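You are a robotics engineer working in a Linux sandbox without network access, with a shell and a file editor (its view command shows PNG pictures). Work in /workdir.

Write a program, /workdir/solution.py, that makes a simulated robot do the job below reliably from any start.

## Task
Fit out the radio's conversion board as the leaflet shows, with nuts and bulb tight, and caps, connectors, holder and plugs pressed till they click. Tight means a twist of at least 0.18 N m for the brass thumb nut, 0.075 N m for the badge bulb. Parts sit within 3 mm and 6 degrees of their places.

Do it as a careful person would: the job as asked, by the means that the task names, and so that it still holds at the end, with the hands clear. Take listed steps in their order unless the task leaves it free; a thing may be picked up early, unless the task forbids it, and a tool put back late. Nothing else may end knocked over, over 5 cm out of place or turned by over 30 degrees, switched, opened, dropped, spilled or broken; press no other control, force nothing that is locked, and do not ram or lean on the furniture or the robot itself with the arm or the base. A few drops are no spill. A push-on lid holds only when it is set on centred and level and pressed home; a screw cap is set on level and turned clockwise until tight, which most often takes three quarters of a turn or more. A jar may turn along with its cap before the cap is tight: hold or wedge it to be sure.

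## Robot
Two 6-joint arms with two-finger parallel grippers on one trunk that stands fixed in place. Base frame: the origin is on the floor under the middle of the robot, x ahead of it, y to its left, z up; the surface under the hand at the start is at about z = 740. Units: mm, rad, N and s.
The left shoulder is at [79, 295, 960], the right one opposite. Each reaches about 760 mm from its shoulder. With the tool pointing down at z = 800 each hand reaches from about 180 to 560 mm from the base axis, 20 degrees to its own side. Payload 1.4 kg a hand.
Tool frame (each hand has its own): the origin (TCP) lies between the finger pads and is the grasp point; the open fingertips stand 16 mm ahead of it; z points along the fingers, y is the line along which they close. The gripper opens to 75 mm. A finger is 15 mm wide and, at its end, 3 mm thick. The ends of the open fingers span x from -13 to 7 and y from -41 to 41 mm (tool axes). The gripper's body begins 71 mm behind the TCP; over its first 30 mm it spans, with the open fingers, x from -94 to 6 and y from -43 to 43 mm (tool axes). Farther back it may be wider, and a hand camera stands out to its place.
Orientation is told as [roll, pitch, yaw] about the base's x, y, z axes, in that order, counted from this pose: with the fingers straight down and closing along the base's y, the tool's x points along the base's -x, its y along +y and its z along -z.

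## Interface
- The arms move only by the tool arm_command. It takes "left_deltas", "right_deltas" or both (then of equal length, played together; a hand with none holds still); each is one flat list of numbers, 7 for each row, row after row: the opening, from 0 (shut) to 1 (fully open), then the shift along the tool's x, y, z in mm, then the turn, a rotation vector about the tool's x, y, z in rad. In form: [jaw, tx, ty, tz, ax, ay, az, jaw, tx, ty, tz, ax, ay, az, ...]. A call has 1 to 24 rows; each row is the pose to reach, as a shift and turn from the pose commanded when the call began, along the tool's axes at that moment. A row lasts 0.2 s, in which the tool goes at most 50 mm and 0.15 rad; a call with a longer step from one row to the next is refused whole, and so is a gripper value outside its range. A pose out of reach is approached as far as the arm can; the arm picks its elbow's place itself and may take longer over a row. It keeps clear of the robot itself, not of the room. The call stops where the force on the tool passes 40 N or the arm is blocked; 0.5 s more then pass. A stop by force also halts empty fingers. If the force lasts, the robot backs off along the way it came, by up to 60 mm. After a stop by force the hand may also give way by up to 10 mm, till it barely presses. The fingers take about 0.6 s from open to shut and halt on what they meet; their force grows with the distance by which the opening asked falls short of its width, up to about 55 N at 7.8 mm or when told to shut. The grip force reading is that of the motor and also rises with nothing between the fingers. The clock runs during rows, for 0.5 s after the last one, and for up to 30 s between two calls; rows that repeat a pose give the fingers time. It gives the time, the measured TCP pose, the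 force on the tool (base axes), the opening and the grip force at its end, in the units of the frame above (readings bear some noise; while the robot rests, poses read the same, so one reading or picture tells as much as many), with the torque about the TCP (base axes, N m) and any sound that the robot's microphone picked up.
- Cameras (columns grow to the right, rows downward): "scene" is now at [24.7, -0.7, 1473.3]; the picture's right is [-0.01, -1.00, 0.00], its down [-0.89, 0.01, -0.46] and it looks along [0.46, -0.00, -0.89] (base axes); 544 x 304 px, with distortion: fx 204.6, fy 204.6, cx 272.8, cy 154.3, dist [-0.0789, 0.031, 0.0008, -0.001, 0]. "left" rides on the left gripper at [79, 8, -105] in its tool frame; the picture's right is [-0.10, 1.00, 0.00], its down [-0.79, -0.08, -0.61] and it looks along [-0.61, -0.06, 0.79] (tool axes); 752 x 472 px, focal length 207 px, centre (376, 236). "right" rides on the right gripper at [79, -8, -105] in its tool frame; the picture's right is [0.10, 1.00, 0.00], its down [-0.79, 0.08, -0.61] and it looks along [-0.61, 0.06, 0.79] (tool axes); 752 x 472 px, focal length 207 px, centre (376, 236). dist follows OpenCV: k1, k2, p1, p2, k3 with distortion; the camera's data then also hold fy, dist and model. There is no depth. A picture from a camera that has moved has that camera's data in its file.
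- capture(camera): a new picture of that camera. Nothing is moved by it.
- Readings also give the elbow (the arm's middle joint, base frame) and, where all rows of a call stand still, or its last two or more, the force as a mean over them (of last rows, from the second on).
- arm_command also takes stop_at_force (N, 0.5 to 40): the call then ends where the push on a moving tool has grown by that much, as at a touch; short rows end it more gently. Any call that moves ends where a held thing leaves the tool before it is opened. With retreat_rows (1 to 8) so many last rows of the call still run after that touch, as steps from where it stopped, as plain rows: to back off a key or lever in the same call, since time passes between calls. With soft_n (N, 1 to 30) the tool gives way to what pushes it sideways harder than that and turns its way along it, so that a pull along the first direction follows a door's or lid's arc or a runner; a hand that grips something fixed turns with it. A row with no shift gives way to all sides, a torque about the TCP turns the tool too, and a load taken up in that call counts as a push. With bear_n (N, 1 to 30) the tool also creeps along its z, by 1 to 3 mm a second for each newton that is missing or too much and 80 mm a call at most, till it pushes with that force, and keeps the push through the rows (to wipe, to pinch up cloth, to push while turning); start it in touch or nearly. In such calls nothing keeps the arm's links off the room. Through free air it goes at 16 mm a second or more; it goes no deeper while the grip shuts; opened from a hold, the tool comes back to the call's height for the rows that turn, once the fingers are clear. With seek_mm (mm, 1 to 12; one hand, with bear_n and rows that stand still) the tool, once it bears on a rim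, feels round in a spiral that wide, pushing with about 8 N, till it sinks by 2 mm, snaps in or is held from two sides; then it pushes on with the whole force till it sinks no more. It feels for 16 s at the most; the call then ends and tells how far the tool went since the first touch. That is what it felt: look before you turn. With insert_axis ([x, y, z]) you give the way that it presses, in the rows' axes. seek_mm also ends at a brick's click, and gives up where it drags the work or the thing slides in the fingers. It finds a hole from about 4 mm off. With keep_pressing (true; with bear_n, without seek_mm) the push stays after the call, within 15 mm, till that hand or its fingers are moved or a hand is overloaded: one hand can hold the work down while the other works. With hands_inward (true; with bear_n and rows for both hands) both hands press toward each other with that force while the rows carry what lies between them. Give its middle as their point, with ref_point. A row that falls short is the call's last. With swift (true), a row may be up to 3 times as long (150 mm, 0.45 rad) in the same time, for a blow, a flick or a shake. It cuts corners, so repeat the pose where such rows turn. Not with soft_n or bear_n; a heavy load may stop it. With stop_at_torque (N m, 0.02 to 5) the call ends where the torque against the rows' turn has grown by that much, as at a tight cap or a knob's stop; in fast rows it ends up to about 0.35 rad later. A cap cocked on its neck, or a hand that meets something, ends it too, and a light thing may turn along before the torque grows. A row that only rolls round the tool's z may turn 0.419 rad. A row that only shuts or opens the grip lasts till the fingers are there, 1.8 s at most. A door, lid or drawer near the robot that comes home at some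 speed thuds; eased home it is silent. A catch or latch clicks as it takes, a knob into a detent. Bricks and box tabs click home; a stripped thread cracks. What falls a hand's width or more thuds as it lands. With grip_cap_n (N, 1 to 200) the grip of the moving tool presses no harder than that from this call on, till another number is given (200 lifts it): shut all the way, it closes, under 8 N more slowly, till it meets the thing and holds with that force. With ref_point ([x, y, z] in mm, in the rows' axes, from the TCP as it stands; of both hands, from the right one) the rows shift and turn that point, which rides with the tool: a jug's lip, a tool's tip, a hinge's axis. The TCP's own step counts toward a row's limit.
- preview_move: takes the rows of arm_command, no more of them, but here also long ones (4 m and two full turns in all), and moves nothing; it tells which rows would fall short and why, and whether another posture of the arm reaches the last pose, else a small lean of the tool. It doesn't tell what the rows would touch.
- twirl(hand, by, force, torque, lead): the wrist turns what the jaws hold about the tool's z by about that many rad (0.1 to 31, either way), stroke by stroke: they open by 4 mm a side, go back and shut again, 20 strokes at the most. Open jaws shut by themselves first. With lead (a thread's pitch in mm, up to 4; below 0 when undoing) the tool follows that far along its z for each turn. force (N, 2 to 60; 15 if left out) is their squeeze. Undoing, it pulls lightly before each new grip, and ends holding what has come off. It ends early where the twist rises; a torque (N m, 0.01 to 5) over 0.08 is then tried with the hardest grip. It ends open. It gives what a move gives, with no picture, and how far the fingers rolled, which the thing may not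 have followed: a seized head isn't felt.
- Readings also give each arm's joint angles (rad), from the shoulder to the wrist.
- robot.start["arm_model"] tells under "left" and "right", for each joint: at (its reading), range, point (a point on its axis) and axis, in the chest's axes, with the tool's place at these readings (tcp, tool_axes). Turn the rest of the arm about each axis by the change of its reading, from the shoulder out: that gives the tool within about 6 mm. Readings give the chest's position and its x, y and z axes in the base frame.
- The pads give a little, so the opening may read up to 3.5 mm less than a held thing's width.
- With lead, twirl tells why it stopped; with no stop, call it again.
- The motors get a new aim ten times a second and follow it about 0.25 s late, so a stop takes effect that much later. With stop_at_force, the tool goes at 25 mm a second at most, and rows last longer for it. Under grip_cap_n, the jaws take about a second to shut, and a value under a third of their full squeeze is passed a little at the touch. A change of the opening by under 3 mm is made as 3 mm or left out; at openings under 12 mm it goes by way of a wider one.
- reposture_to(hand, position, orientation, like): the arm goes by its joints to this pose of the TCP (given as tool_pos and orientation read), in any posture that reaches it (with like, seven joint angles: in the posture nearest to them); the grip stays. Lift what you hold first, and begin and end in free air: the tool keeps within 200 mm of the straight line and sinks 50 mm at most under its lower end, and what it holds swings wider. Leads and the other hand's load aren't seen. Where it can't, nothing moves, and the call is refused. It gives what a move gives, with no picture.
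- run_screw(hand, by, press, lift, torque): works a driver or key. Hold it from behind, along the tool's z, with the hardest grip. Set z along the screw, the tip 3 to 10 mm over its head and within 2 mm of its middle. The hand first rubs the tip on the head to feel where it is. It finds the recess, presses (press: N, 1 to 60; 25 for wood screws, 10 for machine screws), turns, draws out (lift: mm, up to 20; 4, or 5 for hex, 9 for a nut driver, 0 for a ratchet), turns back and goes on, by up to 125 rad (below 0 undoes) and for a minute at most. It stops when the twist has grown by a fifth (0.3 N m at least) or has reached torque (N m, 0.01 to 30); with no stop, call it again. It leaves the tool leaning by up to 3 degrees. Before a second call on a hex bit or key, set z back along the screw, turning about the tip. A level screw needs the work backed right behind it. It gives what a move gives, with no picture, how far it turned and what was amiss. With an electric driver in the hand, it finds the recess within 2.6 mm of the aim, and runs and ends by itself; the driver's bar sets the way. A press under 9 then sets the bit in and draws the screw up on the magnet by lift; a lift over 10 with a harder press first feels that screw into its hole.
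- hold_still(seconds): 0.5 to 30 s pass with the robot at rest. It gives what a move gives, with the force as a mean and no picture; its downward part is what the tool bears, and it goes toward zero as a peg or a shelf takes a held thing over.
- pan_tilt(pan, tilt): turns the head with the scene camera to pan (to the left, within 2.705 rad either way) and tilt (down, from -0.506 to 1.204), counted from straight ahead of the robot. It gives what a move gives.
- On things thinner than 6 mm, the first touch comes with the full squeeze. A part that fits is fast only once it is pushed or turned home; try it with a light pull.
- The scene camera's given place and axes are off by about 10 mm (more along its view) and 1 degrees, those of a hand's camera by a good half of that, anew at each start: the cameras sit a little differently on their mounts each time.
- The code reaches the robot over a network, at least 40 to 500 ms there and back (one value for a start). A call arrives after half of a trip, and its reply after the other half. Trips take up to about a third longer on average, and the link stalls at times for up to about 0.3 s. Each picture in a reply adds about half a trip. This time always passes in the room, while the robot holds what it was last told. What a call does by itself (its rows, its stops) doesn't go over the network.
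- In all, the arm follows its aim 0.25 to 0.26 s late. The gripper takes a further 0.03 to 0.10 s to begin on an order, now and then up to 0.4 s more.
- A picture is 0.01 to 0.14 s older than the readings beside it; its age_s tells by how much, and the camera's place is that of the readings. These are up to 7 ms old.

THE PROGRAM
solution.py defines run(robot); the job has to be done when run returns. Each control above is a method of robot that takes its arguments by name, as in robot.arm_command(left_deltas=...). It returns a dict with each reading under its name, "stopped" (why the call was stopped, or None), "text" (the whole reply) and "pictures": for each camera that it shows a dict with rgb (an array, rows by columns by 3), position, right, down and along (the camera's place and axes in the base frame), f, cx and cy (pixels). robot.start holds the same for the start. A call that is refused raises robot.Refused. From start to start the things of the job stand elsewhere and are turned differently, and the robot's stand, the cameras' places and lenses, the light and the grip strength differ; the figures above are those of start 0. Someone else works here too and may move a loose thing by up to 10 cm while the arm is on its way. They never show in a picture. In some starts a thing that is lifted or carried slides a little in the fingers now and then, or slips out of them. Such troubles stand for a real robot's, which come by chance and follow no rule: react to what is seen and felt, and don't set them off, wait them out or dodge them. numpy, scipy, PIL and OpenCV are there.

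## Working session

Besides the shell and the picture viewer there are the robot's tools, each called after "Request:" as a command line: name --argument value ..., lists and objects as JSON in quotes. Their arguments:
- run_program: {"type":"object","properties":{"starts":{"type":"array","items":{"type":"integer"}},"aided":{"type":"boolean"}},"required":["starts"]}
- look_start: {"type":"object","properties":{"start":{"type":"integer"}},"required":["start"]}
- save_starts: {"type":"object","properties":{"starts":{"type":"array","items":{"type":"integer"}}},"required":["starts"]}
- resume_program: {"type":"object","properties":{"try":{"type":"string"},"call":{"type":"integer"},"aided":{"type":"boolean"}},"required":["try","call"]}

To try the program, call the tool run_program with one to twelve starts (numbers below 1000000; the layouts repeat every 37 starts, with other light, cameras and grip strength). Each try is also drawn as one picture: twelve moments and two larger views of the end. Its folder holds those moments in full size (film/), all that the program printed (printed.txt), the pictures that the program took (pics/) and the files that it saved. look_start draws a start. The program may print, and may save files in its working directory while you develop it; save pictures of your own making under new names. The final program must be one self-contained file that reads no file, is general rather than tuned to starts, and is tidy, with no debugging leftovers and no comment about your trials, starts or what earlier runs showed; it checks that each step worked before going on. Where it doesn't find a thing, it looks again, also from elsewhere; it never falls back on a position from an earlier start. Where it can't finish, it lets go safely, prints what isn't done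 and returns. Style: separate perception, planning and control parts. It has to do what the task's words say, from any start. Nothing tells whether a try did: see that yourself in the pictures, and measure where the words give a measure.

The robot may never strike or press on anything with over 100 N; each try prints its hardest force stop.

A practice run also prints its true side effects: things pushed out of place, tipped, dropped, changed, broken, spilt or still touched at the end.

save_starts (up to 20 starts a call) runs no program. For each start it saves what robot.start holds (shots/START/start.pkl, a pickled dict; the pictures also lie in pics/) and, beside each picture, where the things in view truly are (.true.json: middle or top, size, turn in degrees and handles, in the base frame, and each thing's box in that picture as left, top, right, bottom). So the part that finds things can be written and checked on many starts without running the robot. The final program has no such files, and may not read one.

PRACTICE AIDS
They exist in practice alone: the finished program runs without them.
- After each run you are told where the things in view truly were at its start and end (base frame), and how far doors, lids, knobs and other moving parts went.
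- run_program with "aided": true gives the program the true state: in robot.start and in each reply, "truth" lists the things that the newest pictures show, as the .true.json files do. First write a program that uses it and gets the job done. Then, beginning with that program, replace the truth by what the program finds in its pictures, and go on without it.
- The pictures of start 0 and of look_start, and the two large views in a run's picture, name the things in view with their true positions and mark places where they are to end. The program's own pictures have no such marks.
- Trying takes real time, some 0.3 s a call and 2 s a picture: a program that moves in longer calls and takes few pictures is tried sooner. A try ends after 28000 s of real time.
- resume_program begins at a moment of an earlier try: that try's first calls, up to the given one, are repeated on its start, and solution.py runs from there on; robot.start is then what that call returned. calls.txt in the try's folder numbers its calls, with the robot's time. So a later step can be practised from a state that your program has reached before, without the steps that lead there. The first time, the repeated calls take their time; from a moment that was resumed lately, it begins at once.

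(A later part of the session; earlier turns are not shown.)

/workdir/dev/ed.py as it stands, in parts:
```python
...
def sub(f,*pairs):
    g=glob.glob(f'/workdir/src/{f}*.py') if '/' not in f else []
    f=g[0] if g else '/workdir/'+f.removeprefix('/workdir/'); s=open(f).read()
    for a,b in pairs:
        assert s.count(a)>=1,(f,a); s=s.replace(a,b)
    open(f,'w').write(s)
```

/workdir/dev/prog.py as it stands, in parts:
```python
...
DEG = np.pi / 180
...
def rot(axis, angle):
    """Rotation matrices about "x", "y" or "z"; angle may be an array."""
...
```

```bash
cd /workdir; cat src/h_skills.py
```

```text
# ======================================================================================
# Control: handling parts
# ======================================================================================

class Fitter:
    """Looks, picks, lays, sets in, presses and screws with either hand."""
    PECKS = 6

    def __init__(self, robot):
        self.robot, self.scene = robot, Scene(robot.start)
        self.planner = Planner(self.scene)
        self.hands = {arm: Hand(robot, self.scene, arm) for arm in self.scene.arms.values()}
        self.finger_views = dict.fromkeys(self.hands, 0)

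    # ---- travelling and looking

    def park(self, hand):
        if not hand.parked:
            hand.jaw = 1.0
            hand.follow(self.planner.path(hand.arm, hand.parking, hand.balls))
            hand.parked = True

    def travel(self, hand, target):
        for other in self.hands.values():
            if other is not hand:
                self.park(other)
        if hand.held and hand.held.kind is SUPPLY:
            way = self.planner.lead_in(hand.arm, target, hand.balls, hand.held, hand.leg.trailing)
            if way:
                hand.follow(way, 0.5)
                hand.leg.trailing = True
        try:
            hand.follow(self.planner.path(hand.arm, target, hand.balls))
        except Trouble as trouble:
            trouble.tool = target
            raise

    def come_over(self, hand, target):
        """Goes to target(), a pose on the board, after a look from above the board's fittings."""
        for _ in range(3):
            meant = target()
            self.travel(hand, self.planner.raised(hand.arm, meant, hand.balls, TABLE + STUD_TOP + 10))
            view = hand.look()
            seen = self.scene.track_board(view)
            if hand.held:
                self.scene.track_held(view, hand.held)
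            if seen is False:
                raise Trouble("the board is not where it was")
            if norm(target()[:3, 3] - meant[:3, 3]) < 8:
                return hand.glide(target(), 0.4)
        raise Trouble("the board does not keep still")

    def observe(self, point, distance, arm=None, sight=-UP):
        self.regain_board()
        return self._look_at(point, distance, arm, sight)

    def _look_at(self, point, distance, arm, sight):
        arm, tool = self.planner.viewpoint(point, distance, arm, sight)
        hand = self.hands[arm]
        hand.jaw = 1.0
        self.travel(hand, tool)
        view = hand.look()
        if self.finger_views[arm] < 4:
            self.finger_views[arm] += bool(self.scene.track_fingers(view))
        return view

    def views_of(self, thing):
        """Pictures of a thing: first from where a hand is, then from two sides."""
        hand = min(self.hands.values(), key=lambda h: norm(h.arm.pose[:3, 3] - thing.middle))
        yield hand.look()
        for side in (1, -1):
            yield self.observe(thing.middle, 110 + 1.5 * thing.kind.radius, sight=slant(thing.kind, side))

    def find_board(self):
        for hand in self.hands.values():
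            if self.scene.board.known:
                self.park(hand)
            else:
                hand.follow([hand.arm.reach(hand.parking)[0]])
                hand.parked = True
        for pan, tilt in ((0, 1.0), (0.15, 0.85), (-0.15, 1.15)):
            self.robot.pan_tilt(pan=pan, tilt=tilt)
            if self.scene.overview(self.robot.capture(camera="scene")["pictures"]["scene"]):
                return
        raise Trouble("the board is not to be seen")

    def regain_board(self):
        """Where the board has been missed, looks for it from above, in the end with the head camera."""
        for side in (1, -1):
            if self.scene.board_missed:
                sight = unit(np.array([0.35, 0.5 * side, -1]))
                self.scene.track_board(self._look_at(self.scene.board.middle, 290, None, sight))
        if self.scene.board_missed:
            self.find_board()

    def _outlooks(self, arm):
        return self.scene.board.pose[:3, 3] + np.array(
            [(-130, 100, 0), (-90, 280, 0), (80, 280, 0), (-60, 400, 0)]) * (1, arm.side, 1)

    def explore(self):
        """Looks over the board and the whole mat with both hands."""
        scene = self.scene
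        for arm in self.hands:
            for attempt in range(5):
                sight = unit(np.array([0.35, 0.5 * arm.side * (-1) ** attempt, -1]))
                if scene.track_board(self._look_at(scene.board.middle, 270, arm, sight)) and attempt:
                    break
            for point in self._outlooks(arm):
                scene.survey(self.observe(point, 270, arm))

    def search(self, kind, near):
        """Looks from `near` outward till all things of the kind are found."""
        around = near * (1, 1, 0) + TABLE * UP + np.array([(0, 0, 0), (-70, 0, 0), (40, 70, 0), (40, -70, 0)])
        corners = self.scene.board.pose[:3, 3] + np.array([(0, 0, 0), (230, 300, 0), (230, -300, 0)])
        farther = np.vstack([*map(self._outlooks, self.hands), corners])
        for point in [*around, *sorted(farther, key=lambda p: norm(p - near))]:
            with suppress(Trouble):
                self.scene.survey(self.observe(point, 180 if norm(point - near) < 100 else 250))
            self.review(self.scene.surplus())
            if self.scene.loose(kind) and kind not in self.scene.missing():
                return
        self.review(t for t in self.scene.parts if t.loose and not self.scene.loose(kind))
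        if not self.scene.loose(kind):
            raise Trouble(f"no {kind.name} is to be found")

    def review(self, things):
        """Takes a close look at things that may have been mistaken."""
        for thing in things:
            with suppress(Trouble):
                self.inspect(thing)

    def inspect(self, thing):
        """Takes a close look from above, to be sure which way round a part lies."""
        radius, grain = thing.kind.radius, thing.grain
        for distance in (85, 70):
            if thing.known and not thing.inspected:
                view, thing.grain = self.observe(thing.middle, distance + 1.6 * radius), np.inf
                self.scene.survey(view, 1.2)
                thing.inspected, grain = thing.grain < 0.55 + radius / 120, min(thing.grain, grain)
        thing.grain = grain
        if not thing.known:
            raise Trouble(f"the {thing.kind.name} is not where it was")

    def find_label(self, supply):
        """Settles which way round the supply lies, by a look at the face that is best seen."""
        def roll_over():
            supply.put(twist(np.r_[0, 0, 0, np.pi * supply.pose[:3, 0]], supply.middle) @ supply.pose,
                       at_rest(SUPPLY, supply.pose, 2, 2 * DEG))

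        if supply.pose[:3, 2] @ (shoulder(1) - supply.middle) < 0:
            roll_over()
        view = self.observe(supply.middle, 150, sight=-unit(supply.pose[:3, 2] + 0.8 * UP))
        if not self.scene.track(view, supply, 2):
            supply.forget()
            self.scene.survey(view)
            raise Trouble("the power supply does not lie as it seemed")
        if not self.scene.label_shows(view, supply):
            roll_over()

    def cord_by(self, thing):
        """Looks from above whether the cord is in the way of taking a part."""
        view = self.observe(thing.middle, 140 + thing.kind.radius)
        self.scene.survey(view)
        if not thing.known:
            raise Trouble(f"the {thing.kind.name} is not where it was")
        return self.scene.cord_by(view, thing)

    # ---- taking and leaving

    def drag(self, thing, arm, first, last):
        """Draws a far part nearer under the back of a finger."""
        hand, believed = self.hands[arm], thing.middle
        self.travel(hand, shifted(first, 45 * UP))
        hand.close(20)
        for height in (24, 12):
            view = hand.look()
            self.scene.track_around(view, thing)
            self.scene.track(view, thing, 1)
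            hand.glide(shifted(first, thing.middle - believed + height * UP), 0.3)
        hand.glide(shifted(first, thing.middle - believed), 0.12)
        hand.trace(line(hand.arm.pose, shifted(last, thing.middle - believed)), 0.12, push=2)
        hand.rise(40)
        thing.forget()
        self.scene.survey(hand.look())
        if not thing.known:
            self.scene.survey(self.observe(apply(last, (0, 0, FINGER[0, 0])), 120))

    def pick(self, thing, leg):
        scene, hand, kind = self.scene, self.hands[leg.arm], thing.kind

        def grasp():
            return aligned(kind, squared(thing), leg.start) @ leg.grasp

        hand.jaw = min(leg.gap / FULL_GAP, 1.0)
        self.travel(hand, shifted(grasp(), 30 * UP))
        view = hand.look()
        scene.track_around(view, thing)
        if not (scene.track(view, thing, 0.5, 0.6, 12) is not False or scene.track(view, thing, 3)
                or scene.track_propped(view, thing)):
            thing.known = False
            scene.survey(view)
            raise Trouble(f"the {kind.name} is not where it was")
        if not self.planner.can_take(hand.arm, grasp(), leg.gap, thing):
            raise Trouble(f"the {kind.name} cannot be taken as planned")
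        hand.glide(shifted(grasp(), 16 * UP))
        hand.glide(shifted(grasp(), 0.5 * UP), 0.25)
        view = hand.look()
        scene.track_around(view, thing)
        scene.track(view, thing, 0.2)
        hand.settle(grasp(), tolerance=1.4)
        if hand.bears and hand.arm.pose[2, 3] > grasp()[2, 3] + 3.5:
            raise Trouble(f"the fingers do not get down round the {kind.name}")
        hand.close(kind.squeeze)
        leg.start = aligned(kind, squared(thing), leg.start)
        scene.mat |= scene.footprint(kind, thing.pose, 10)
        self._take_hold(hand, thing, leg)
        for plug in scene.loose(PLUG) if kind is SUPPLY else ():
            leg.trailing = apply(inv(thing.pose), plug.middle)[0] < CORD_ROOT[0] - 25
            plug.forget()
        hand.rise(25)
        if not hand.grips(leg.width):
            raise Trouble(f"the {kind.name} is not held right")
        scene.track_held(hand.look(), thing)
        return hand

    @staticmethod
    def _take_hold(hand, thing, leg):
        """Follows how the closing fingers have turned and centred a part."""
        tool, pinched = hand.arm.pose, leg.width is None
        if pinched:
            turned = in_line(thing.kind, leg.start, leg.start @ leg.grasp, hand.arm.gap)
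            thing.local = turned @ inv(leg.start) @ thing.pose
            leg.grasp, leg.width = inv(turned) @ leg.start @ leg.grasp, hand.arm.gap + 1
        thing.hand_to(hand.arm)
        hand.held, hand.leg = thing, leg
        thing.loosen([1.1, 3, 0.4, 5 * DEG, 1 * DEG, 5 * DEG], tool[:3, :3])
        thing.constrain(tool @ inv(leg.grasp), [99, 0.1, 99, 0.4 * DEG, 99, 0.4 * DEG], tool[:3, :3], hand.arm)
        if pinched:
            thing.loosen([3, 3, 2, 4 * DEG, 4 * DEG, 10 * DEG])

    @staticmethod
    def let_go(hand, host=None):
        """Opens and withdraws. A loose plug gets more room, as its cord turns it between the fingers."""
        thing, hand.held = hand.held, None
        thing.hand_to(host)
        hand.open(hand.arm.gap + RELEASE_PLAY + (14 if thing.kind is PLUG and host is None else 1.5))
        hand.withdraw(thing.kind.retreat)

    def lay(self, hand, where=None):
        """Sets the held part down at a pose on the mat, and sees how it comes to rest."""
        scene, thing = self.scene, hand.held
        if where is None:
            where = self.planner.resting_place(thing, hand.leg)

        def tool(height):
            level = where @ hand.leg.grasp
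            part = level @ thing.local
            M = shifted(level, apply(where, thing.kind.middle) - apply(part, thing.kind.middle))
            under = min(apply(M @ thing.local, thing.kind.corners)[:, 2].min(), lowest(M, gripper_balls(hand.arm.gap)))
            return shifted(M, (height + scene.floor_under(M[:3, 3]) - under) * UP)

        self.travel(hand, tool(20))
        view = hand.look()
        scene.track_board(view)
        if not hand.grips(hand.arm.gap):
            raise Trouble(f"the {thing.kind.name} has slipped")
        scene.track_held(view, thing)
        hand.glide(tool(4), 0.25)
        if hand.bears and thing.kind.radius > 40:
            raise Trouble(f"something lies under the {thing.kind.name}")
        hand.glide(tool(0.3), 0.1)
        self.let_go(hand)
        rest = settled(thing.kind, thing.pose, scene.floor_under(thing.middle))
        thing.put(rest, at_rest(thing.kind, rest, 3, 6 * DEG))
        thing.inspected &= thing.kind is not PLUG
        scene.mat &= ~scene.footprint(thing.kind, thing.pose, 5)
        view = hand.look()
        if not scene.track(view, thing):
            thing.known = False
            scene.survey(view)

    def recover(self, trouble):
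        """Gets both hands empty and clear, whatever went wrong."""
        busy = max(self.hands.values(), key=lambda hand: not hand.parked)
        self.planner.setbacks.append(busy.arm.pose if trouble.tool is None else trouble.tool)
        for hand in self.hands.values():
            if hand.held and hand.arm.gap > 4:
                hand.held.inspected = False
                with suppress(Trouble):
                    hand.rise(hand.held.kind.entry + 8, 0.2)
                    self.lay(hand)
            if hand.held:
                hand.held.forget()
                hand.held = None
            if not hand.parked:
                with suppress(Trouble):
                    hand.open(max(hand.arm.gap + RELEASE_PLAY, 20))
                    hand.glide(self.planner.raised(hand.arm, hand.arm.pose, hand.balls, TABLE + 50), 0.3)
        with suppress(Trouble):
            self.regain_board()

    # ---- fitting

    def set_in(self, hand, place):
        """Lowers the held part into its place and lets go; tells whether it clicked. Where it
        lands on the rim, it is lifted and tried again where the opening most likely is."""
        thing, kind, free_way = hand.held, place.kind, place.kind.entry - place.kind.stop

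        def goal():
            return aligned(kind, place.pose, hand.leg.end) @ hand.leg.lean

        def tool(height, aside=(0, 0)):
            return shifted(goal(), (*aside, height)) @ inv(thing.local)

        def offset():
            return thing.pose[:3, 3] - goal()[:3, 3]

        def entered():
            return free_way < 3 or offset()[2] < kind.entry - min(5, 0.4 * kind.entry)

        self.come_over(hand, lambda: tool(kind.entry + 12))
        self._sight(hand, place)
        search = RimSearch(kind.capture, thing.doubt(place.host, thing.pose[:3, 3])[:2, :2])
        for peck in range(self.PECKS):
            if not self.planner.can_take(hand.arm, tool(kind.stop), hand.leg.width, thing):
                raise Trouble(f"the {kind.name} cannot be set in as it is held")
            hand.glide(tool(kind.entry + 3, search.aim), 0.15)
            self._sight(hand, place)
            hand.settle(tool(kind.entry + 3, search.aim), thing.local[:3, 3])
            clicks, tried = hand.clicks, offset()[:2]
            hand.glide(tool(kind.entry - min(free_way + 2.5, 8), search.aim), 0.12, 0)
            if not entered() and hand.force[2] < 5:
                hand.glide(tool(kind.entry - min(free_way + 2.5, 8) - 3.5, search.aim), 0.1, 0)
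            if entered():
                if free_way > 7:
                    hand.glide(tool(kind.stop - 1.5, search.aim), 0.15, 0)
                if kind.clicks and hand.clicks == clicks:
                    hand.press(thing.local[:3, 3], offset()[2] + 4, 28 if peck < 2 else 33)
                if hand.clicks == clicks:
                    self._sight(hand, place)
                inside = min(kind.entry - 2, 5) if kind.clicks else kind.entry - min(0.62 * free_way - 0.6, 9)
                if hand.clicks > clicks or offset()[2] < inside and norm(offset()[:2]) < kind.capture + 2.5:
                    place.part = thing
                    self.let_go(hand, place.host)
                    return hand.clicks > clicks
            search.missed(tried)
            hand.glide(tool(kind.entry + 7, search.aim), 0.2, 0)
        raise Trouble(f"the {kind.name} does not go in")

    def _sight(self, hand, place):
        """Sees where the held part and its place are."""
        scene, view = self.scene, hand.look()
        seen = scene.track_board(view)
        for thing in scene.things:
            if thing.parent is scene.board and thing.kind is AMP:
                seen = scene.track(view, thing, 0.15, 0.45, 16) or scene.track(view, thing, 1) or seen
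        if seen is False:
            raise Trouble("the board is not where it was")
        if not hand.grips(hand.leg.width):
            raise Trouble(f"the {place.kind.name} has slipped")
        scene.track_held(view, hand.held)

    def press_home(self, place, force):
        """Presses a part that stands in its place with the shut fingertips; True on a click."""
        thing = place.part
        arm, poke, point = self.planner.poke(thing, place.pose)
        hand = self.hands[arm]

        def tool(height):
            return shifted(place.pose @ poke, (thing.pose[2, 3] - place.pose[2, 3] + height) * UP)

        self.travel(hand, tool(30))
        hand.close(20)
        self.come_over(hand, lambda: tool(12))
        self.scene.track(hand.look(), thing)
        hand.settle(tool(4), point)
        clicks = hand.clicks
        hand.glide(tool(-2), 0.1, 0)
        clicked = hand.clicks > clicks or hand.press(point, place.kind.stop + 5, force)
        hand.rise(25)
        return clicked

    def screw(self, place, turns):
        """Turns a part clockwise, stroke by stroke; True if it is tight within so many turns."""
        scene, thing, thread = self.scene, place.part, place.kind.thread
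        arm, stroke, width = self.planner.stroke(thing, place.pose)
        hand, sweep = self.hands[arm], (len(stroke) - 1) * STROKE_STEP / (2 * np.pi)

        def tools(height=0.0):
            return shifted(place.pose @ stroke, (place.height + height) * UP)

        hand.jaw = (width + STROKE_PLAY) / FULL_GAP
        self.come_over(hand, lambda: tools(20)[0])
        goal, firmness, frictions = place.turns + turns, 0, []
        for n in count():
            if n % 4 == 0:
                scene.track_board(hand.look())
                hand.glide(tools(3 if n else 8)[0], 0.2)
                hand.settle(tools()[0], tolerance=1.4)
            hand.close(thread.squeeze)
            if not hand.grips(width):
                raise Trouble(f"the {thing.kind.name} is not between the fingers")
            push = thread.push * (place.height < thread.pitch)
            stopped = hand.trace(tools(-0.7)[1:], 0.4 if firmness else 1.0, push=push, stop_at_torque=thread.limit)
            reached = int(norm(tools()[:, :3, :3] - arm.pose[:3, :3], axis=(1, 2)).argmin())
            place.turns += sweep * reached / (len(stroke) - 1)
            hard = stopped and reached <= 2 or n > 0 and hand.moment[2] - np.mean(frictions) > thread.tight
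            firmness = firmness + 1 + hard if stopped or hard else 0
            if push:
                hand.trace(tools()[reached:reached + 1], 0.5)
            hand.open(width + STROKE_PLAY)
            if firmness >= 3 or place.turns >= goal and not firmness:
                hand.rise(25)
                return firmness >= 3
            hand.trace(tools()[reached::-1], 1.1)
            frictions.append(np.clip(-hand.moment[2], 0, 0.1))
```

```bash
cd /workdir; cat dev/harness.py; cat dev/su.sh; cat dev/ed.py; ls runs | tail -30
```

```text
"""dev wrapper: logging, checkpoints"""
import sys,os,time,pickle,inspect
sys.path.insert(0,'/workdir/dev')
import prog,pk
from prog import *
np.set_printoptions(precision=2,suppress=True,linewidth=200)
LOG=open('log.txt','w',buffering=1)
def log(*a): print(*a,file=LOG)
class Rob:
    IS_ROBOT=1
    def __init__(s,robot,n=0): s.r=robot; s.n=n; s.start=robot.start; s.Refused=robot.Refused; s.last=robot.start; s.recs=[]
    def __getattr__(s,name):
        def f(**kw):
            who=[fr.function for fr in inspect.stack(0)[1:11] if fr.function not in('_send','w','run','f','follow','trace','attempt','_listen','act')]
            try: r=getattr(s.r,name)(**kw)
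            except s.Refused as e: s.n+=1; log(s.n,name,'REFUSED',e); raise
            s.n+=1; s.last=r; h='left' if 'left_deltas' in kw or kw.get('hand')=='left' else 'right'
            if name in('arm_command','twirl'):
                extra=[l for l in r['text'].split('\n') if not l.startswith(('left_','right_','chest','head','clock','left joints','right joints'))]
                log(s.n,f"{r['clock']:.0f}s",h[0],'<'.join(who[:3]),len(kw.get(h+'_deltas',[]))//7,np.array(r[h+'_tool_pos']),'F',np.array(r.get(h+'_mean force',r[h+'_force'])),'M',np.array(r[h+'_moment']),'gap',r[h+'_finger_gap'],r[h+'_grip_force'],*extra)
            else: log(s.n,name,kw,'<'.join(who[1:4]))
            if 'truth' in r: s.truth=r['truth']
            return r
        return f
def wrap(cls,name,after):
    g=getattr(cls,name)
    def w(*a,**k):
        r=g(*a,**k); after(r,*a,**k); return r
    setattr(cls,name,w)
D=np.array([1,1,1,1/DEG,1/DEG,1/DEG])
_ms=Scene.measure
def measure(sc,v,t,*a,**k):
    f,ad=_ms(sc,v,t,*a,**k); fs=[fr.function for fr in inspect.stack(0)[1:4]]
    if not f or 'survey' in fs[:2] or '_settle' in fs or fs[1]=='track_around': return f,ad
    log('      fit',t.kind.name,f.count,f'{f.share:.2f} {f.surprise:.0f}',(f.move*D).round(1))
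    def adopt():
        if fs[0]=='track_held' and a and a[0][2]: log('      SLID'); STAT.append('~')
        return ad()
    return f,adopt
Scene.measure=measure
def _look(v,h):
    v.n=h.robot.n; h.robot.view=v
    os.makedirs('st',exist_ok=True)
    pickle.dump(dict(cam=v.camera,arm=h.arm.name,tool=h.arm.pose,gap=h.arm.gap,things=[(t.kind.name,t.pose,isinstance(t.parent,Arm)) for t in h.scene.things],f=v.f,c=v.centre),open(f'st/{v.n}.pkl','wb'))
    cv2.imwrite(f'st/{v.n}.jpg',(np.exp(v.log)-20).clip(0,255).astype('u1')[...,::-1],[cv2.IMWRITE_JPEG_QUALITY,97,cv2.IMWRITE_JPEG_SAMPLING_FACTOR,cv2.IMWRITE_JPEG_SAMPLING_FACTOR_444])
wrap(Hand,'look',_look)
def desc(T): return f'yaw {np.arctan2(-T[0,1],T[1,1])/DEG:.0f} tilt {tilt_of(T)/DEG:.0f}'
def _leg(l,j,f,t,*a,**k):
    if isinstance(l,tuple): l,ps=l; STAT.append(f'ROOM{len(ps)}'); log('  ROOM',[(p.kind.name,p.middle.round()) for p in ps])
    if l.width is None: STAT.append('H'); return log('  LEG',t.kind.name,t.middle.round(),l.arm.name,desc(l.start@l.grasp),'askew',l.gap,'lean %.2f'%(l.start@l.grasp)[2,1],'axis',l.grasp[:3,1].round(2))
    log('  LEG',t.kind.name,t.middle.round(),l.arm.name,desc(l.start@l.grasp),'->',desc(l.end@l.grasp),'final lean %.2f'%l.lean[2,1] if l.lean is not None else l.end[:3,3].round(),'width',l.width)
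wrap(Job,'plan',_leg)
wrap(Planner,'lead_in',lambda r,*a: r and (log('   LEAD IN'),STAT.append('^')))
def ck(job,rob): pk.save(job,f'ck{rob.n}.pkl'); log('CHECKPOINT',rob.n)
def resume(robot,path):
    rob=Rob(robot,int(path.split('ck')[-1].split('.')[0])); return pk.load('/workdir/runs/'+path,rob),rob


CUR=[None]
def where(place,th): return untwist(inv(aligned(th.kind,place.pose,th.pose))@th.pose)*D
def _wh(r,h,*a,**k):
    p=CUR[0]
    if p is not None and h.held is not None and h.held.kind is p.kind and norm(h.held.pose[:3,3]-p.pose[:3,3])<45: log('      at',where(p,h.held).round(1))
wrap(Hand,'_send',_wh)
wrap(Fitter,'_sight',lambda r,f,h,p: log('      seen',where(p,h.held).round(1),'slid',(untwist(h.held.local@h.leg.grasp,h.held.local[:3,3])*D)[[0,2,4]].round(1),'sd',np.sqrt(np.linalg.eigvalsh(h.held.doubt(p.host,h.held.pose[:3,3])[:2,:2])).round(1),tru(f.robot,f.scene,h.held)))
KEY={'spacer':'spacer','amplifier':'amplifier','cap':'cap','terminal block':'terminal','power supply':'supply','clamp bar':'bar','thumb nut':'nut','plug':'plug','lever connector':'lever','lamp holder':'holder','bulb':'bulb'}
def tru(rob,sc,th):
    T=getattr(rob,'__dict__').get('truth')
    if not T: return ''
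    T=T if isinstance(T,list) else T.get('things',[])
    for b in T:
        if b['name']=='conversion board': rob.tb=b
    b=rob.__dict__.get('tb'); c=[t for t in T if KEY[th.kind.name] in t['name']]
    if not b or not c: return 'truth -'
    B=pose(rot('z',b['yaw']*DEG),(*b['centre'][:2],740)); mine=inv(sc.board.pose)@th.pose; W=B@mine; m=apply(W,th.kind.middle)
    t=min(c,key=lambda t:norm(t['centre']-m)); dy=(t['yaw']-np.arctan2(W[1,0],W[0,0])/DEG+90)%180-90
    return f"TRUE-err {((t['centre']-m)@B[:3,:3]).round(1)} tilt {t['tilt']} ({np.arccos(min(W[2,2],1))/DEG:.0f})"+(f' dyaw {dy:.0f}' if th.kind.turns else '')
wrap(RimSearch,'missed',lambda r,s,at: (log('   MISSED',at,'next',s.aim),STAT.append('m')))
wrap(Job,'confirm',lambda r,j,p: log('   RESTS',where(p,p.part),tru(j.fitter.robot,j.scene,p.part)))
wrap(Planner,'stroke',lambda r,*a: log('  STROKE',r[0].name,len(r[1]),desc(a[2]@r[1][0])))
wrap(Fitter,'screw',lambda r,f,p,n: (log('   SCREWED',r,round(p.turns,2)),STAT.append(f'{p.turns:.2f}')))
wrap(Fitter,'press_home',lambda r,f,p,*a: (log('   POKED',r),STAT.append(f'poke{r:d}')))
wrap(Fitter,'lay',lambda *a: STAT.append('l'))
wrap(Fitter,'drag',lambda r,f,t,*a: (STAT.append('D'),log('   DRAGGED',t.known,t.middle.round())))
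wrap(Fitter,'cord_by',lambda r,f,t: (r and STAT.append('CORD'),log('   CORD',r)))
wrap(Planner,'drag',lambda r,p,t: r and log('  LEG drag',t.middle.round(),r[0].name,(apply(r[1],(0,0,15))-t.middle).round(),'tilt',(np.arccos(-r[1][2,2])/DEG).round(),'room',r[0].reach(r[1])[1]))
wrap(Fitter,'search',lambda *a: STAT.append('s'))
_rv=Fitter.review
def review(f,things):
    def g():
        for t in things:
            if not t.inspected: STAT.append('r'); log('   REVIEW',t.kind.name,t.middle.round())
            yield t
    return _rv(f,g())
Fitter.review=review
STAT=[]; SUM=open('sum.txt','w',buffering=1)
_att=Job.attempt
def attempt(job,action,*args):
    rob=job.fitter.robot; p=args[0] if args and isinstance(args[0],Place) else None; CUR[0]=p; name=action.__name__+(f' {job.places.index(p)} {p.kind.name}' if p else ' '+args[0].name if args else ''); n0=rob.n; STAT.clear()
    log('STEP',name)
    def act(*a):
        try: return action(*a)
        except Trouble as t: log('   TROUBLE',t); STAT.append(f'[{rob.n}: {str(t)[:70]}]'); raise
    try: return _att(job,act,*args)
    finally:
        if rob.n>n0: print(name,n0,*STAT,file=SUM); ck(job,rob)
Job.attempt=attempt
def start(): return int(os.getcwd().split('start')[-1])
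def do(job,which,first=True):
    try:
        if first: job.attempt(job.fitter.find_board); job.attempt(job.fitter.explore); print('missing',[k.name for k in job.scene.missing()],file=SUM)
        if first=='g':
            job.attempt(job.complete)
            for action,*p in job.steps():
                if action==job.gather:
                    with suppress(Trouble): job.attempt(action,*p)
        dep={4:[0,1,2,3],5:[4],6:[4],7:[4],8:[4],9:[4],10:[4],12:[11],13:[12],14:[12],15:[4,11],19:[18]}; bad=set()
        for action,*p in job.steps():
            if not p or action==job.gather: continue
            if action==job.clear_lane:
                if 11 in which and not job.places[11].part:
                    with suppress(Trouble): job.attempt(action,*p)
                continue
            p=p[0]; i=job.places.index(p)
            if action==job.clear_cord:
                if 11 in which and 11 not in bad and not job.places[12].part:
                    with suppress(Trouble): job.attempt(action,p)
                continue
            if i in bad or bad&set(dep.get(i,[])): bad.add(i); continue
            if i in which and not (p.done and not p.kind.thread):
                try: job.attempt(action,p)
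                except Trouble as t: print('FAILED',i,t); print('FAILED',i,file=SUM); bad.add(i)
    except Trouble as t: print('stopped',t)
    for h in job.fitter.hands.values(): job.fitter.park(h)
    print('cpu',round(time.process_time()),'calls',job.fitter.robot.n,'left',[i for i,p in enumerate(job.places) if not p.done and i in which],file=SUM)

_path=Planner.path
def path(pl,arm,target,balls):
    try: return _path(pl,arm,target,balls)
    except Trouble:
        n=len([f for f in os.listdir('.') if f.startswith('nopath')]); pk.save((pl,arm,target,balls),f'nopath{n}.pkl'); log('   NOPATH',n,desc(target),target[:3,3]); raise
Planner.path=path
_ls=Scene.label_shows
def label_shows(view,t):
    st=cv2.morphologyEx(view.log[...,1],cv2.MORPH_TOPHAT,np.ones((9,9),'u1')); f=silhouette(view,[([LABEL],t.pose)],0); r=_ls(view,t)
    log('   LABEL',r,t.pose[:3,2],f.sum(),[(st[f]>th).mean().round(3) for th in (.2,.25,.35)]); STAT.append(f'LAB{r:d}'); return r
Scene.label_shows=staticmethod(label_shows)
def resume_at(robot,path,n,lost=()):
    """state of an older checkpoint, arms as they stand now"""
    job,rob=resume(robot,path); rob.n=n
    for h in job.fitter.hands.values():
        h.arm.moved_to(h.arm.told_pose(robot.start),np.zeros(3)); h.arm.gap=robot.start[h.arm.name+'_finger_gap']; h.aim=h.told; h.parked=h.arm.pose[2,3]>950
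    for t in job.scene.parts:
        if t.kind in lost and t.loose: t.forget()
    return job,rob
#!/bin/bash
# su.sh RUN : summaries without the uneventful lines
for d in $(ls -d /workdir/runs/$1_* | sort -t t -k3 -n); do echo "== ${d##*_}: $(grep -v -E '^(find_board|explore|missing \[\]|(gather [a-z ]+|fit [0-9]+ [a-z ]+) [0-9]+( (l|H|~|m|poke1)){0,3}$|(tighten|run_down) [0-9]+ [a-z ]+ [0-9]+ [0-9.]+$)' $d/sum.txt | sed -E 's/^fit //; s/move stopped: stopped in row [0-9]+ \([a-z]+ hand\)//g; s/the (power supply|terminal block|lever connector|cap|spacer|amplifier|plug|bulb|lamp holder|thumb nut|clamp bar) //g' | cut -c1-${2:-230} | tr '\n' ';')"; done
import glob
def sub(f,*pairs):
    g=glob.glob(f'/workdir/src/{f}*.py') if '/' not in f else []
    f=g[0] if g else '/workdir/'+f.removeprefix('/workdir/'); s=open(f).read()
    for a,b in pairs:
        assert s.count(a)>=1,(f,a); s=s.replace(a,b)
    open(f,'w').write(s)
048_start249
048_start251
048_start253
048_start32
048_start33
048_start34
048_start35
048_start36
049_start33
050_start107
050_start33
050_start70
051_start107
051_start33
051_start70
052_start259
052_start261
052_start263
052_start264
052_start265
052_start266
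052_start267
052_start268
052_start269
052_start270
052_start271
052_start292
053_start264
054_start263
055_start264
```

```bash
cd /workdir/dev; python -c "
import ed
ed.sub('f_p',('rot(\"z\", np.arange(-60, 61, 15) * DEG) @ outward)[:, None]','rot(\"z\", np.arange(-120, 121, 15) * DEG) @ outward)[:, None]'))
"; cd ..; ./build.sh; grep -n "120, 121" src/f_planning.py | cut -c1-200; awk 'length>120' src/*.py | head; cat solution.py
```

```text
435:        ways = (np.cos(rises) * (rot("z", np.arange(-120, 121, 15) * DEG) @ outward)[:, None] + np.sin(rises) * UP)
        shallow, short = -(13 - kind.grips[0].depth) * R[:, :, 2], -np.clip(kind.radius / 4, 3.5, 12) * R[:, :, 2] * (1, 1, 0)
import sys; sys.path.insert(0,'/workdir/dev')
from harness import *
def run(robot):
    job,rob=resume_at(robot,'052_start264/ck522.pkl',625,(SUPPLY,PLUG))
    job.scene.survey(job.fitter.observe(np.array([530,350,750.]),220))
    job.attempt(job.draw_out_cord)
    job.planner.setbacks=[]
    do(job,[11,12],False)
```

Request:
resume_program --try "052_start264" --call 625

```text
start 264: the program ran to its end; ended at 1171 s after 165 calls; force stops 0; side effects: none; picture: runs/056_start264/film.png
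truly, at the start (base frame, mm): conversion board middle [475.0, -20.0, 778.0], turned -90.0 degrees; red amplifier module middle [423.0, -431.0, 751.0], turned 86.0 degrees; white spacer middle [500.0, -227.0, 747.0], turned 137.0 degrees; white spacer middle [603.0, -141.0, 747.0], turned 140.0 degrees; white spacer middle [353.0, -358.0, 747.0], turned 109.0 degrees; white spacer middle [325.0, -230.0, 747.0], turned -125.0 degrees; black power supply middle [638.0, 276.0, 756.0], turned 79.0 degrees; wooden clamp bar middle [547.0, 179.0, 746.0], turned -78.0 degrees; black post cap middle [394.0, -248.0, 746.0], turned -152.0 degrees; black post cap middle [456.0, -216.0, 746.0], turned 95.0 degrees; black post cap middle [638.0, -321.0, 746.0], turned -89.0 degrees; black post cap middle [399.0, -213.0, 746.0], turned 160.0 degrees; green terminal block middle [306.0, -392.0, 746.0], turned -88.0 degrees; green terminal block middle [505.0, -175.0, 746.0], turned 1.0 degrees; brass thumb nut middle [511.0, 233.0, 747.0], turned -166.0 degrees; brass thumb nut middle [272.0, 68.0, 747.0], turned 112.0 degrees
truly, at the end (base frame, mm): conversion board middle [475.0, -20.0, 778.0], turned -90.0 degrees; red amplifier module middle [432.0, 42.0, 780.0], turned -90.0 degrees; black power supply middle [527.0, 43.0, 771.0], turned -89.0 degrees; wooden clamp bar middle [527.0, 38.0, 793.0], turned -89.0 degrees; black post cap middle [463.0, 91.0, 778.0], turned 32.0 degrees; black post cap middle [463.0, -7.0, 778.0], turned 34.0 degrees; green terminal block middle [405.0, 24.0, 782.0], turned 89.0 degrees; green terminal block middle [405.0, 60.0, 782.0], turned 90.0 degrees; brass thumb nut middle [315.0, 350.0, 747.0], turned -92.0 degrees; brass thumb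 nut middle [272.0, 68.0, 747.0], turned 112.0 degrees; green lever connector middle [284.0, 299.0, 747.0], turned -113.0 degrees; green lever connector middle [319.0, 125.0, 747.0], turned 150.0 degrees; badge lamp holder middle [328.0, -15.0, 753.0], turned 7.0 degrees; badge bulb middle [337.0, 32.0, 750.0], turned 74.0 degrees; supply plug middle [432.0, 151.0, 746.0], turned 40.0 degrees; brown test lead middle [325.0, -608.0, 743.0]
```

```bash
cd /workdir; cat runs/056_start264/sum.txt; grep -n -E "STEP|LEG|TROUBLE|CORD|MISSED|LEAD" runs/056_start264/log.txt | cut -c1-200
```

```text
draw_out_cord 627 H l
fit 11 power supply 648 ~ ^ m m m m m m [699: the power supply does not go in] l s H l ^ ~
clear_cord 11 power supply 761 s
fit 12 clamp bar 766
cpu 23 calls 790 left []
3:STEP draw_out_cord
6:  LEG plug [485. 249. 746.] left yaw -100 tilt -0 askew 37.95 lean -0.00 axis [-0.   -1.   -0.02]
33:STEP clear_lane clamp bar
34:STEP clear_lane thumb nut
35:STEP clear_lane lever connector
36:STEP clear_lane lamp holder
37:STEP clear_lane bulb
38:STEP fit 11 power supply
41:   CORD False
42:  LEG power supply [566. 314. 756.] left yaw 50 tilt 25 -> yaw -89 tilt 25 final lean 0.00 width 43
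57:   LEAD IN
81:   MISSED [0.99 0.34] next [-0.5 -0.5]
97:   MISSED [-0.91  0.39] next [ 0.  -1.5]
113:   MISSED [ 0.68 -1.62] next [0.  1.5]
127:   MISSED [0.31 0.86] next [-1. -2.]
147:   MISSED [-0.06 -1.65] next [0.  2.5]
161:   MISSED [0.46 2.31] next [-1.5 -1.5]
164:   TROUBLE the power supply does not go in
185:  LEG plug [417. 365. 746.] left yaw 5 tilt -0 askew 37.95 lean 0.00 axis [0.   0.98 0.18]
216:   CORD False
217:  LEG power supply [495. 340. 756.] left yaw 9 tilt 20 -> yaw -89 tilt 20 final lean 0.17 width 43
231:   LEAD IN
286:STEP clear_cord 11 power supply
291:   CORD False
296:STEP fit 12 clamp bar
300:   CORD False
301:  LEG clamp bar [324. 240. 746.] left yaw -93 tilt 20 -> yaw 1 tilt 20 final lean -0.00 width 22
```

View /workdir/runs/056_start264/film.png

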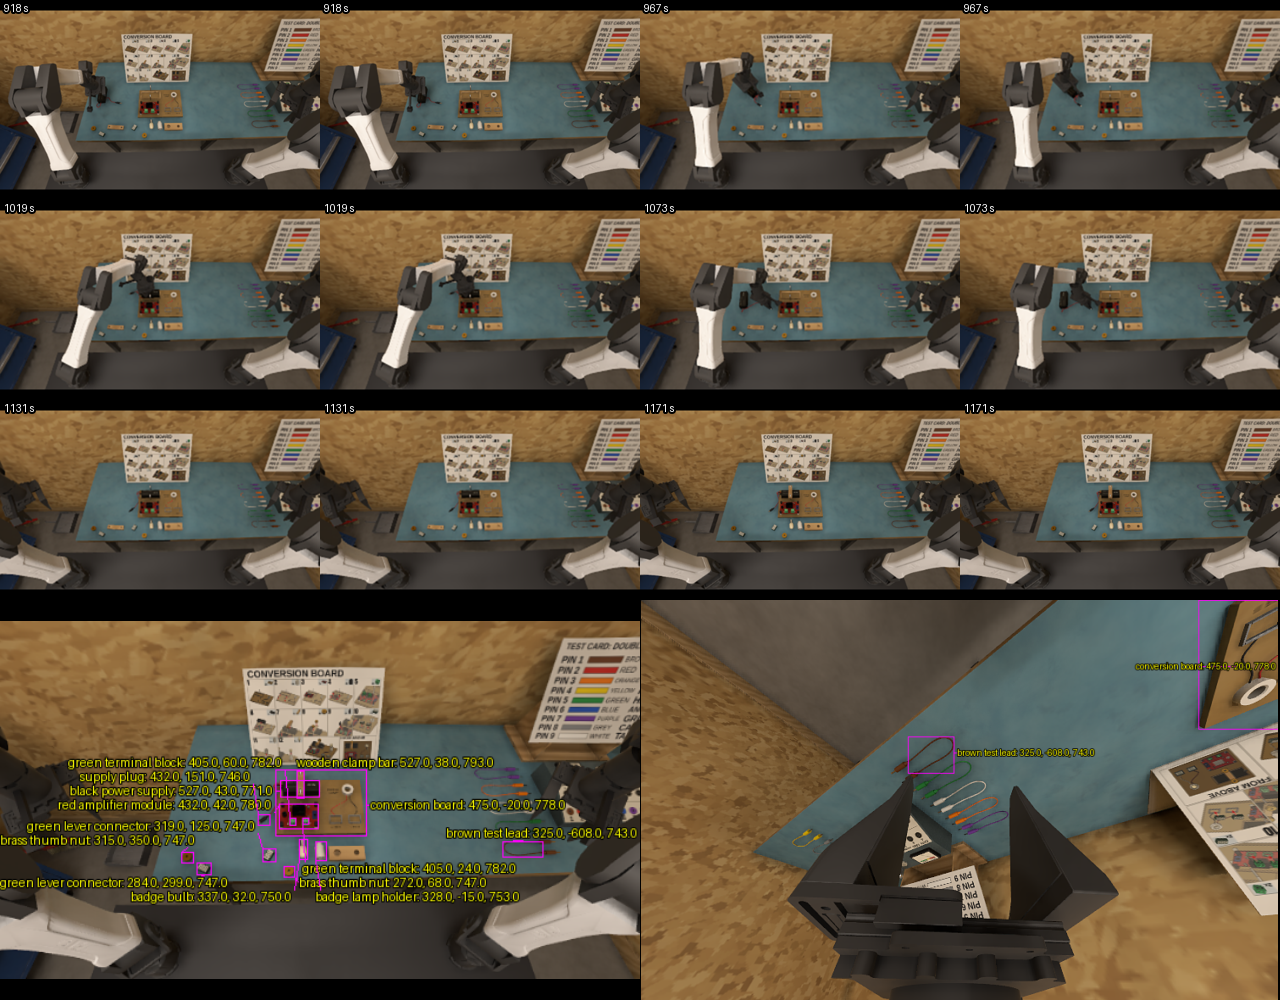

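```bash
cd /workdir; sed -n 3,85p runs/056_start264/log.txt | cut -c1-190; cat dev/sc.py
```

```text
STEP draw_out_cord
628 931s l travel<_look_at<observe 18 [557.5 253.1 788.2] F [ 0.5 -0.5  2.5] M [-0.06  0.05  0.03] gap 74.6 0.1
629 capture {'camera': 'left'} _look_at<observe<inspect
  LEG plug [485. 249. 746.] left yaw -100 tilt -0 askew 37.95 lean -0.00 axis [-0.   -1.   -0.02]
630 937s l travel<pick<draw_out_cord 20 [477.3 241.9 784.5] F [-1.3  0.4  2.8] M [0.   0.07 0.04] gap 37.7 0.0
631 capture {'camera': 'left'} pick<draw_out_cord<<module>
      fit plug 65 0.79 2 [ 0.8 -0.4 -0.5 -0.2  0.  -0.2]
632 938s l glide<pick<draw_out_cord 3 [478.8 240.9 768.1] F [0.  0.2 2. ] M [0.05 0.   0.01] gap 37.7 0.0
633 940s l glide<pick<draw_out_cord 3 [477.7 241.2 753.7] F [ 2.3 -0.8  2.1] M [-0.01 -0.03  0.07] gap 37.7 0.1
634 capture {'camera': 'left'} pick<draw_out_cord<<module>
      fit plug 75 0.90 1 [ 0.3 -0.2 -0.1 -0.1 -0.   0.3]
635 941s l close<pick<draw_out_cord 2 [477.5 241.  753.5] F [ 0.79 -0.64  3.42] M [-0.02  0.02  0.02] gap 9.9 57.3
636 943s l glide<rise<pick 3 [477.9 240.7 775.5] F [ 1.  -0.7 -2. ] M [ 0.   -0.01  0.04] gap 9.9 57.4
637 capture {'camera': 'left'} pick<draw_out_cord<<module>
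      fit plug 52 0.82 0 [ 0.  -0.3 -0.4  0.5 -0.1  0.8]
638 944s l glide<rise<draw_out_cord 5 [475.6 240.6 822.8] F [-1.8  1.2 -2.6] M [ 0.01  0.01 -0.02] gap 9.9 57.2
639 946s l travel<draw_out_cord<<module> 6 [552.9 137.6 820.2] F [-9.1  5.6 -1. ] M [-0.04 -0.03  0.04] gap 9.9 57.2
640 949s l travel<lay<draw_out_cord 7 [481.3 238.  775.8] F [ 2.1 -0.3  1.2] M [ 0.04  0.01 -0.05] gap 9.9 57.3
641 capture {'camera': 'left'} lay<draw_out_cord<<module>
      fit plug 51 0.81 1 [ 0.1  0.3  0.3 -0.9  0.1 -0.4]
642 950s l glide<lay<draw_out_cord 3 [480.9 238.  758.9] F [ 2.  -0.1  0.2] M [-0.04  0.03 -0.04] gap 9.9 57.3
643 951s l glide<lay<draw_out_cord 3 [479.4 240.3 753.8] F [-3.9  0.7  2.8] M [-0.01 -0.06 -0.04] gap 9.9 56.6
644 952s l open<let_go<lay 1 [480.3 240.4 753.5] F [ 0.45 -0.74  1.69] M [-0.01  0.03 -0.01] gap 30.9 0.0
645 954s l glide<withdraw<let_go 7 [478.1 240.4 835.7] F [ 0.  -0.9 -1.8] M [-0.04  0.01 -0.04] gap 30.9 0.0
646 capture {'camera': 'left'} lay<draw_out_cord<<module>
      fit plug 52 0.24 11 [-7.4 -8.5 -0.3  0.1  0.  -2.7]
      fit board 99 0.62 1 [ 0.9  0.   0.6 -0.1 -0.1  0.1]
647 957s l travel<_look_at<observe 6 [554.1 279.6 820.8] F [ 1.1 -0.9  0.9] M [-0.03  0.05  0.03] gap 74.9 0.2
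648 capture {'camera': 'left'} _look_at<observe<draw_out_cord
CHECKPOINT 648
STEP clear_lane clamp bar
STEP clear_lane thumb nut
STEP clear_lane lever connector
STEP clear_lane lamp holder
STEP clear_lane bulb
STEP fit 11 power supply
649 959s l travel<_look_at<observe 2 [537.1 263.5 827.8] F [ 4.4 -1.8 -0.4] M [-0.04 -0.01 -0.04] gap 74.9 0.0
650 capture {'camera': 'left'} _look_at<observe<cord_by
   CORD False
  LEG power supply [566. 314. 756.] left yaw 50 tilt 25 -> yaw -89 tilt 25 final lean 0.00 width 43
651 964s l travel<pick<fetch 14 [509.5 292.6 827.2] F [ 2.7 -0.8 -0.2] M [-0.01  0.09 -0.08] gap 56.9 0.0
652 967s l travel<pick<fetch 13 [546.5 283.2 798.1] F [-1.3  0.2  2.2] M [-0.01  0.07 -0.03] gap 56.9 0.1
653 capture {'camera': 'left'} pick<fetch<fit
      fit power supply 294 0.61 1 [-0.   0.3 -0.1 -0.3  0.1  0.4]
654 969s l glide<pick<fetch 3 [548.6 281.7 781.7] F [-0.8  0.   1.2] M [-0.02  0.05 -0.03] gap 56.9 0.2
655 970s l glide<pick<fetch 3 [548.9 281.7 764.3] F [ 0.  -0.6  1.7] M [-0.04  0.06 -0.02] gap 56.9 0.0
656 capture {'camera': 'left'} pick<fetch<fit
      fit power supply 320 0.64 2 [ 0.1  0.1  0.3 -0.1 -0.1 -0.4]
657 972s l close<pick<fetch 2 [548.9 282.  764.2] F [-0.11  0.09  2.29] M [0.06 0.03 0.  ] gap 42.6 57.5
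658 973s l glide<rise<pick 3 [544.9 282.7 784.5] F [ 0.  -0.1 -4.7] M [ 0.01 -0.02 -0.05] gap 42.6 56.9
659 capture {'camera': 'left'} pick<fetch<fit
      fit power supply 324 0.57 4 [-0.9 -1.4  0.6  0.   0.6  0.1]
      fit power supply 319 0.78 2 [ 0.7  0.7  0.7 -0.8  0.9 -0.2]
      SLID
   LEAD IN
660 977s l travel<come_over<set_in 16 [518.5 260.3 838.3] F [-8.5  1.5 -2.1] M [0.04 0.   0.01] gap 42.6 57.3
661 981s l travel<come_over<set_in 15 [512.8 237.2 836.5] F [ 8.3 -0.2 -2.1] M [0.09 0.09 0.02] gap 42.6 56.6
662 984s l travel<come_over<set_in 15 [526.6 199.4 814.6] F [ 0.  -0.7 -0.9] M [0.06 0.05 0.04] gap 42.6 57.2
663 986s l travel<come_over<set_in 7 [524.4  73.7 854.2] F [ 1.1 -1.3  0.2] M [ 0.    0.06 -0.02] gap 42.6 57.1
664 capture {'camera': 'left'} come_over<set_in<fit
      fit board 656 0.81 4 [ 1.3  1.1  0.8  0.  -0.4  0.2]
      fit power supply 319 0.77 2 [-0.1 -1.1 -0.4  0.  -0.1 -0.1]
665 988s l glide<come_over<set_in 5 [526.3  73.5 798. ] F [-9.8  3.8 -2.7] M [ 0.04 -0.01 -0.06] gap 42.6 57.0
      at [ 0.3  0.7 16.1  0.1  0.2  0.1]
666 capture {'camera': 'left'} _sight<set_in<fit
      fit board 382 0.65 2 [-0.2  0.5 -0.1  0.1 -0.1 -0. ]
      fit amplifier 448 0.76 10 [-0.7 -1.6 -0.9  0.4  0.1  0.2]
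      fit power supply 319 0.84 0 [-0.  -0.6 -0.3 -0.   0.1 -0.1]
      seen [ 0.4  1.  16.4 -0.   0.2  0. ] slid [ 0.6 -0.5  1.9] sd [0.2 0.8] 
667 990s l glide<set_in<fit 3 [525.9  73.9 789.8] F [ 0.2 -1.5  0.6] M [ 0.07 -0.06 -0.02] gap 42.6 57.0
      at [0.3 0.4 8.2 0.1 0.  0.1]
668 capture {'camera': 'left'} _sight<set_in<fit
      fit board 312 0.57 1 [-0.6 -0.3  0.  -0.1 -0.  -0.1]
      fit amplifier 437 0.76 7 [-0.8 -1.5 -0.8  0.2  0.1  0.1]
      fit power supply 319 0.80 0 [-0.  -0.5 -0.2  0.   0.1 -0.1]
      seen [-0.3  1.   8.4  0.1  0.1  0.1] slid [ 0.5 -0.5  2. ] sd [0.2 0.7] 
669 992s l glide<set_in<fit 4 [527.4  71.7 785.3] F [ 5.1 -2.4  9.1] M [ 0.46 -0.09 -0.01] gap 42.6 57.0
      at [ 2.6  2.4  5.3  0.7 -0.8  0.1]
   MISSED [0.99 0.34] next [-0.5 -0.5]
670 994s l glide<set_in<fit 4 [525.2  71.1 790.3] F [ 3.9 -1.6 -3.5] M [ 0.   -0.02 -0.02] gap 42.6 57.2
      at [ 2.1  0.8  9.2  0.4 -0.7  0.2]
671 995s l glide<set_in<fit 2 [525.3  71.9 789.3] F [ 0.7 -1.  -0.3] M [ 0.09  0.01 -0.01] gap 42.6 57.2
      at [ 2.   0.4  8.2  0.3 -0.7  0.1]
# sc.py RUN:n[,u,v,w] ...  plain crops of st pictures
import sys,cv2,numpy as np
out=[]; run=None
for a in sys.argv[1:]:
    if ':' in a: run,a=a.split(':')
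    n,*r=a.split(','); u,v,w=map(float,r) if r else (376,190,440)
    im=cv2.imread(f'/workdir/runs/{run}/st/{n}.jpg')
    s=420/w; c=cv2.warpAffine(im,np.array([[s,0,210-s*u],[0,s,160-s*v]]),(420,320),flags=cv2.INTER_CUBIC)
    c=(255*(c/255.)**0.7).astype('u1'); cv2.putText(c,run[-6:]+':'+n,(4,16),0,.55,(0,255,255),1); out.append(c)
while len(out)%3: out.append(0*out[0])
cv2.imwrite('/workdir/v/a.png',np.vstack([np.hstack(out[i:i+3]) for i in range(0,len(out),3)]))
```

```bash
cd /workdir/dev; python sc.py 056_start264:629,376,220,600 641,376,220,600 648,376,220,500 650,376,220,500 653,376,220,600 659,376,220,600 664,376,220,600 666,376,220,600 668,376,220,600
```

```text
(no output)
```

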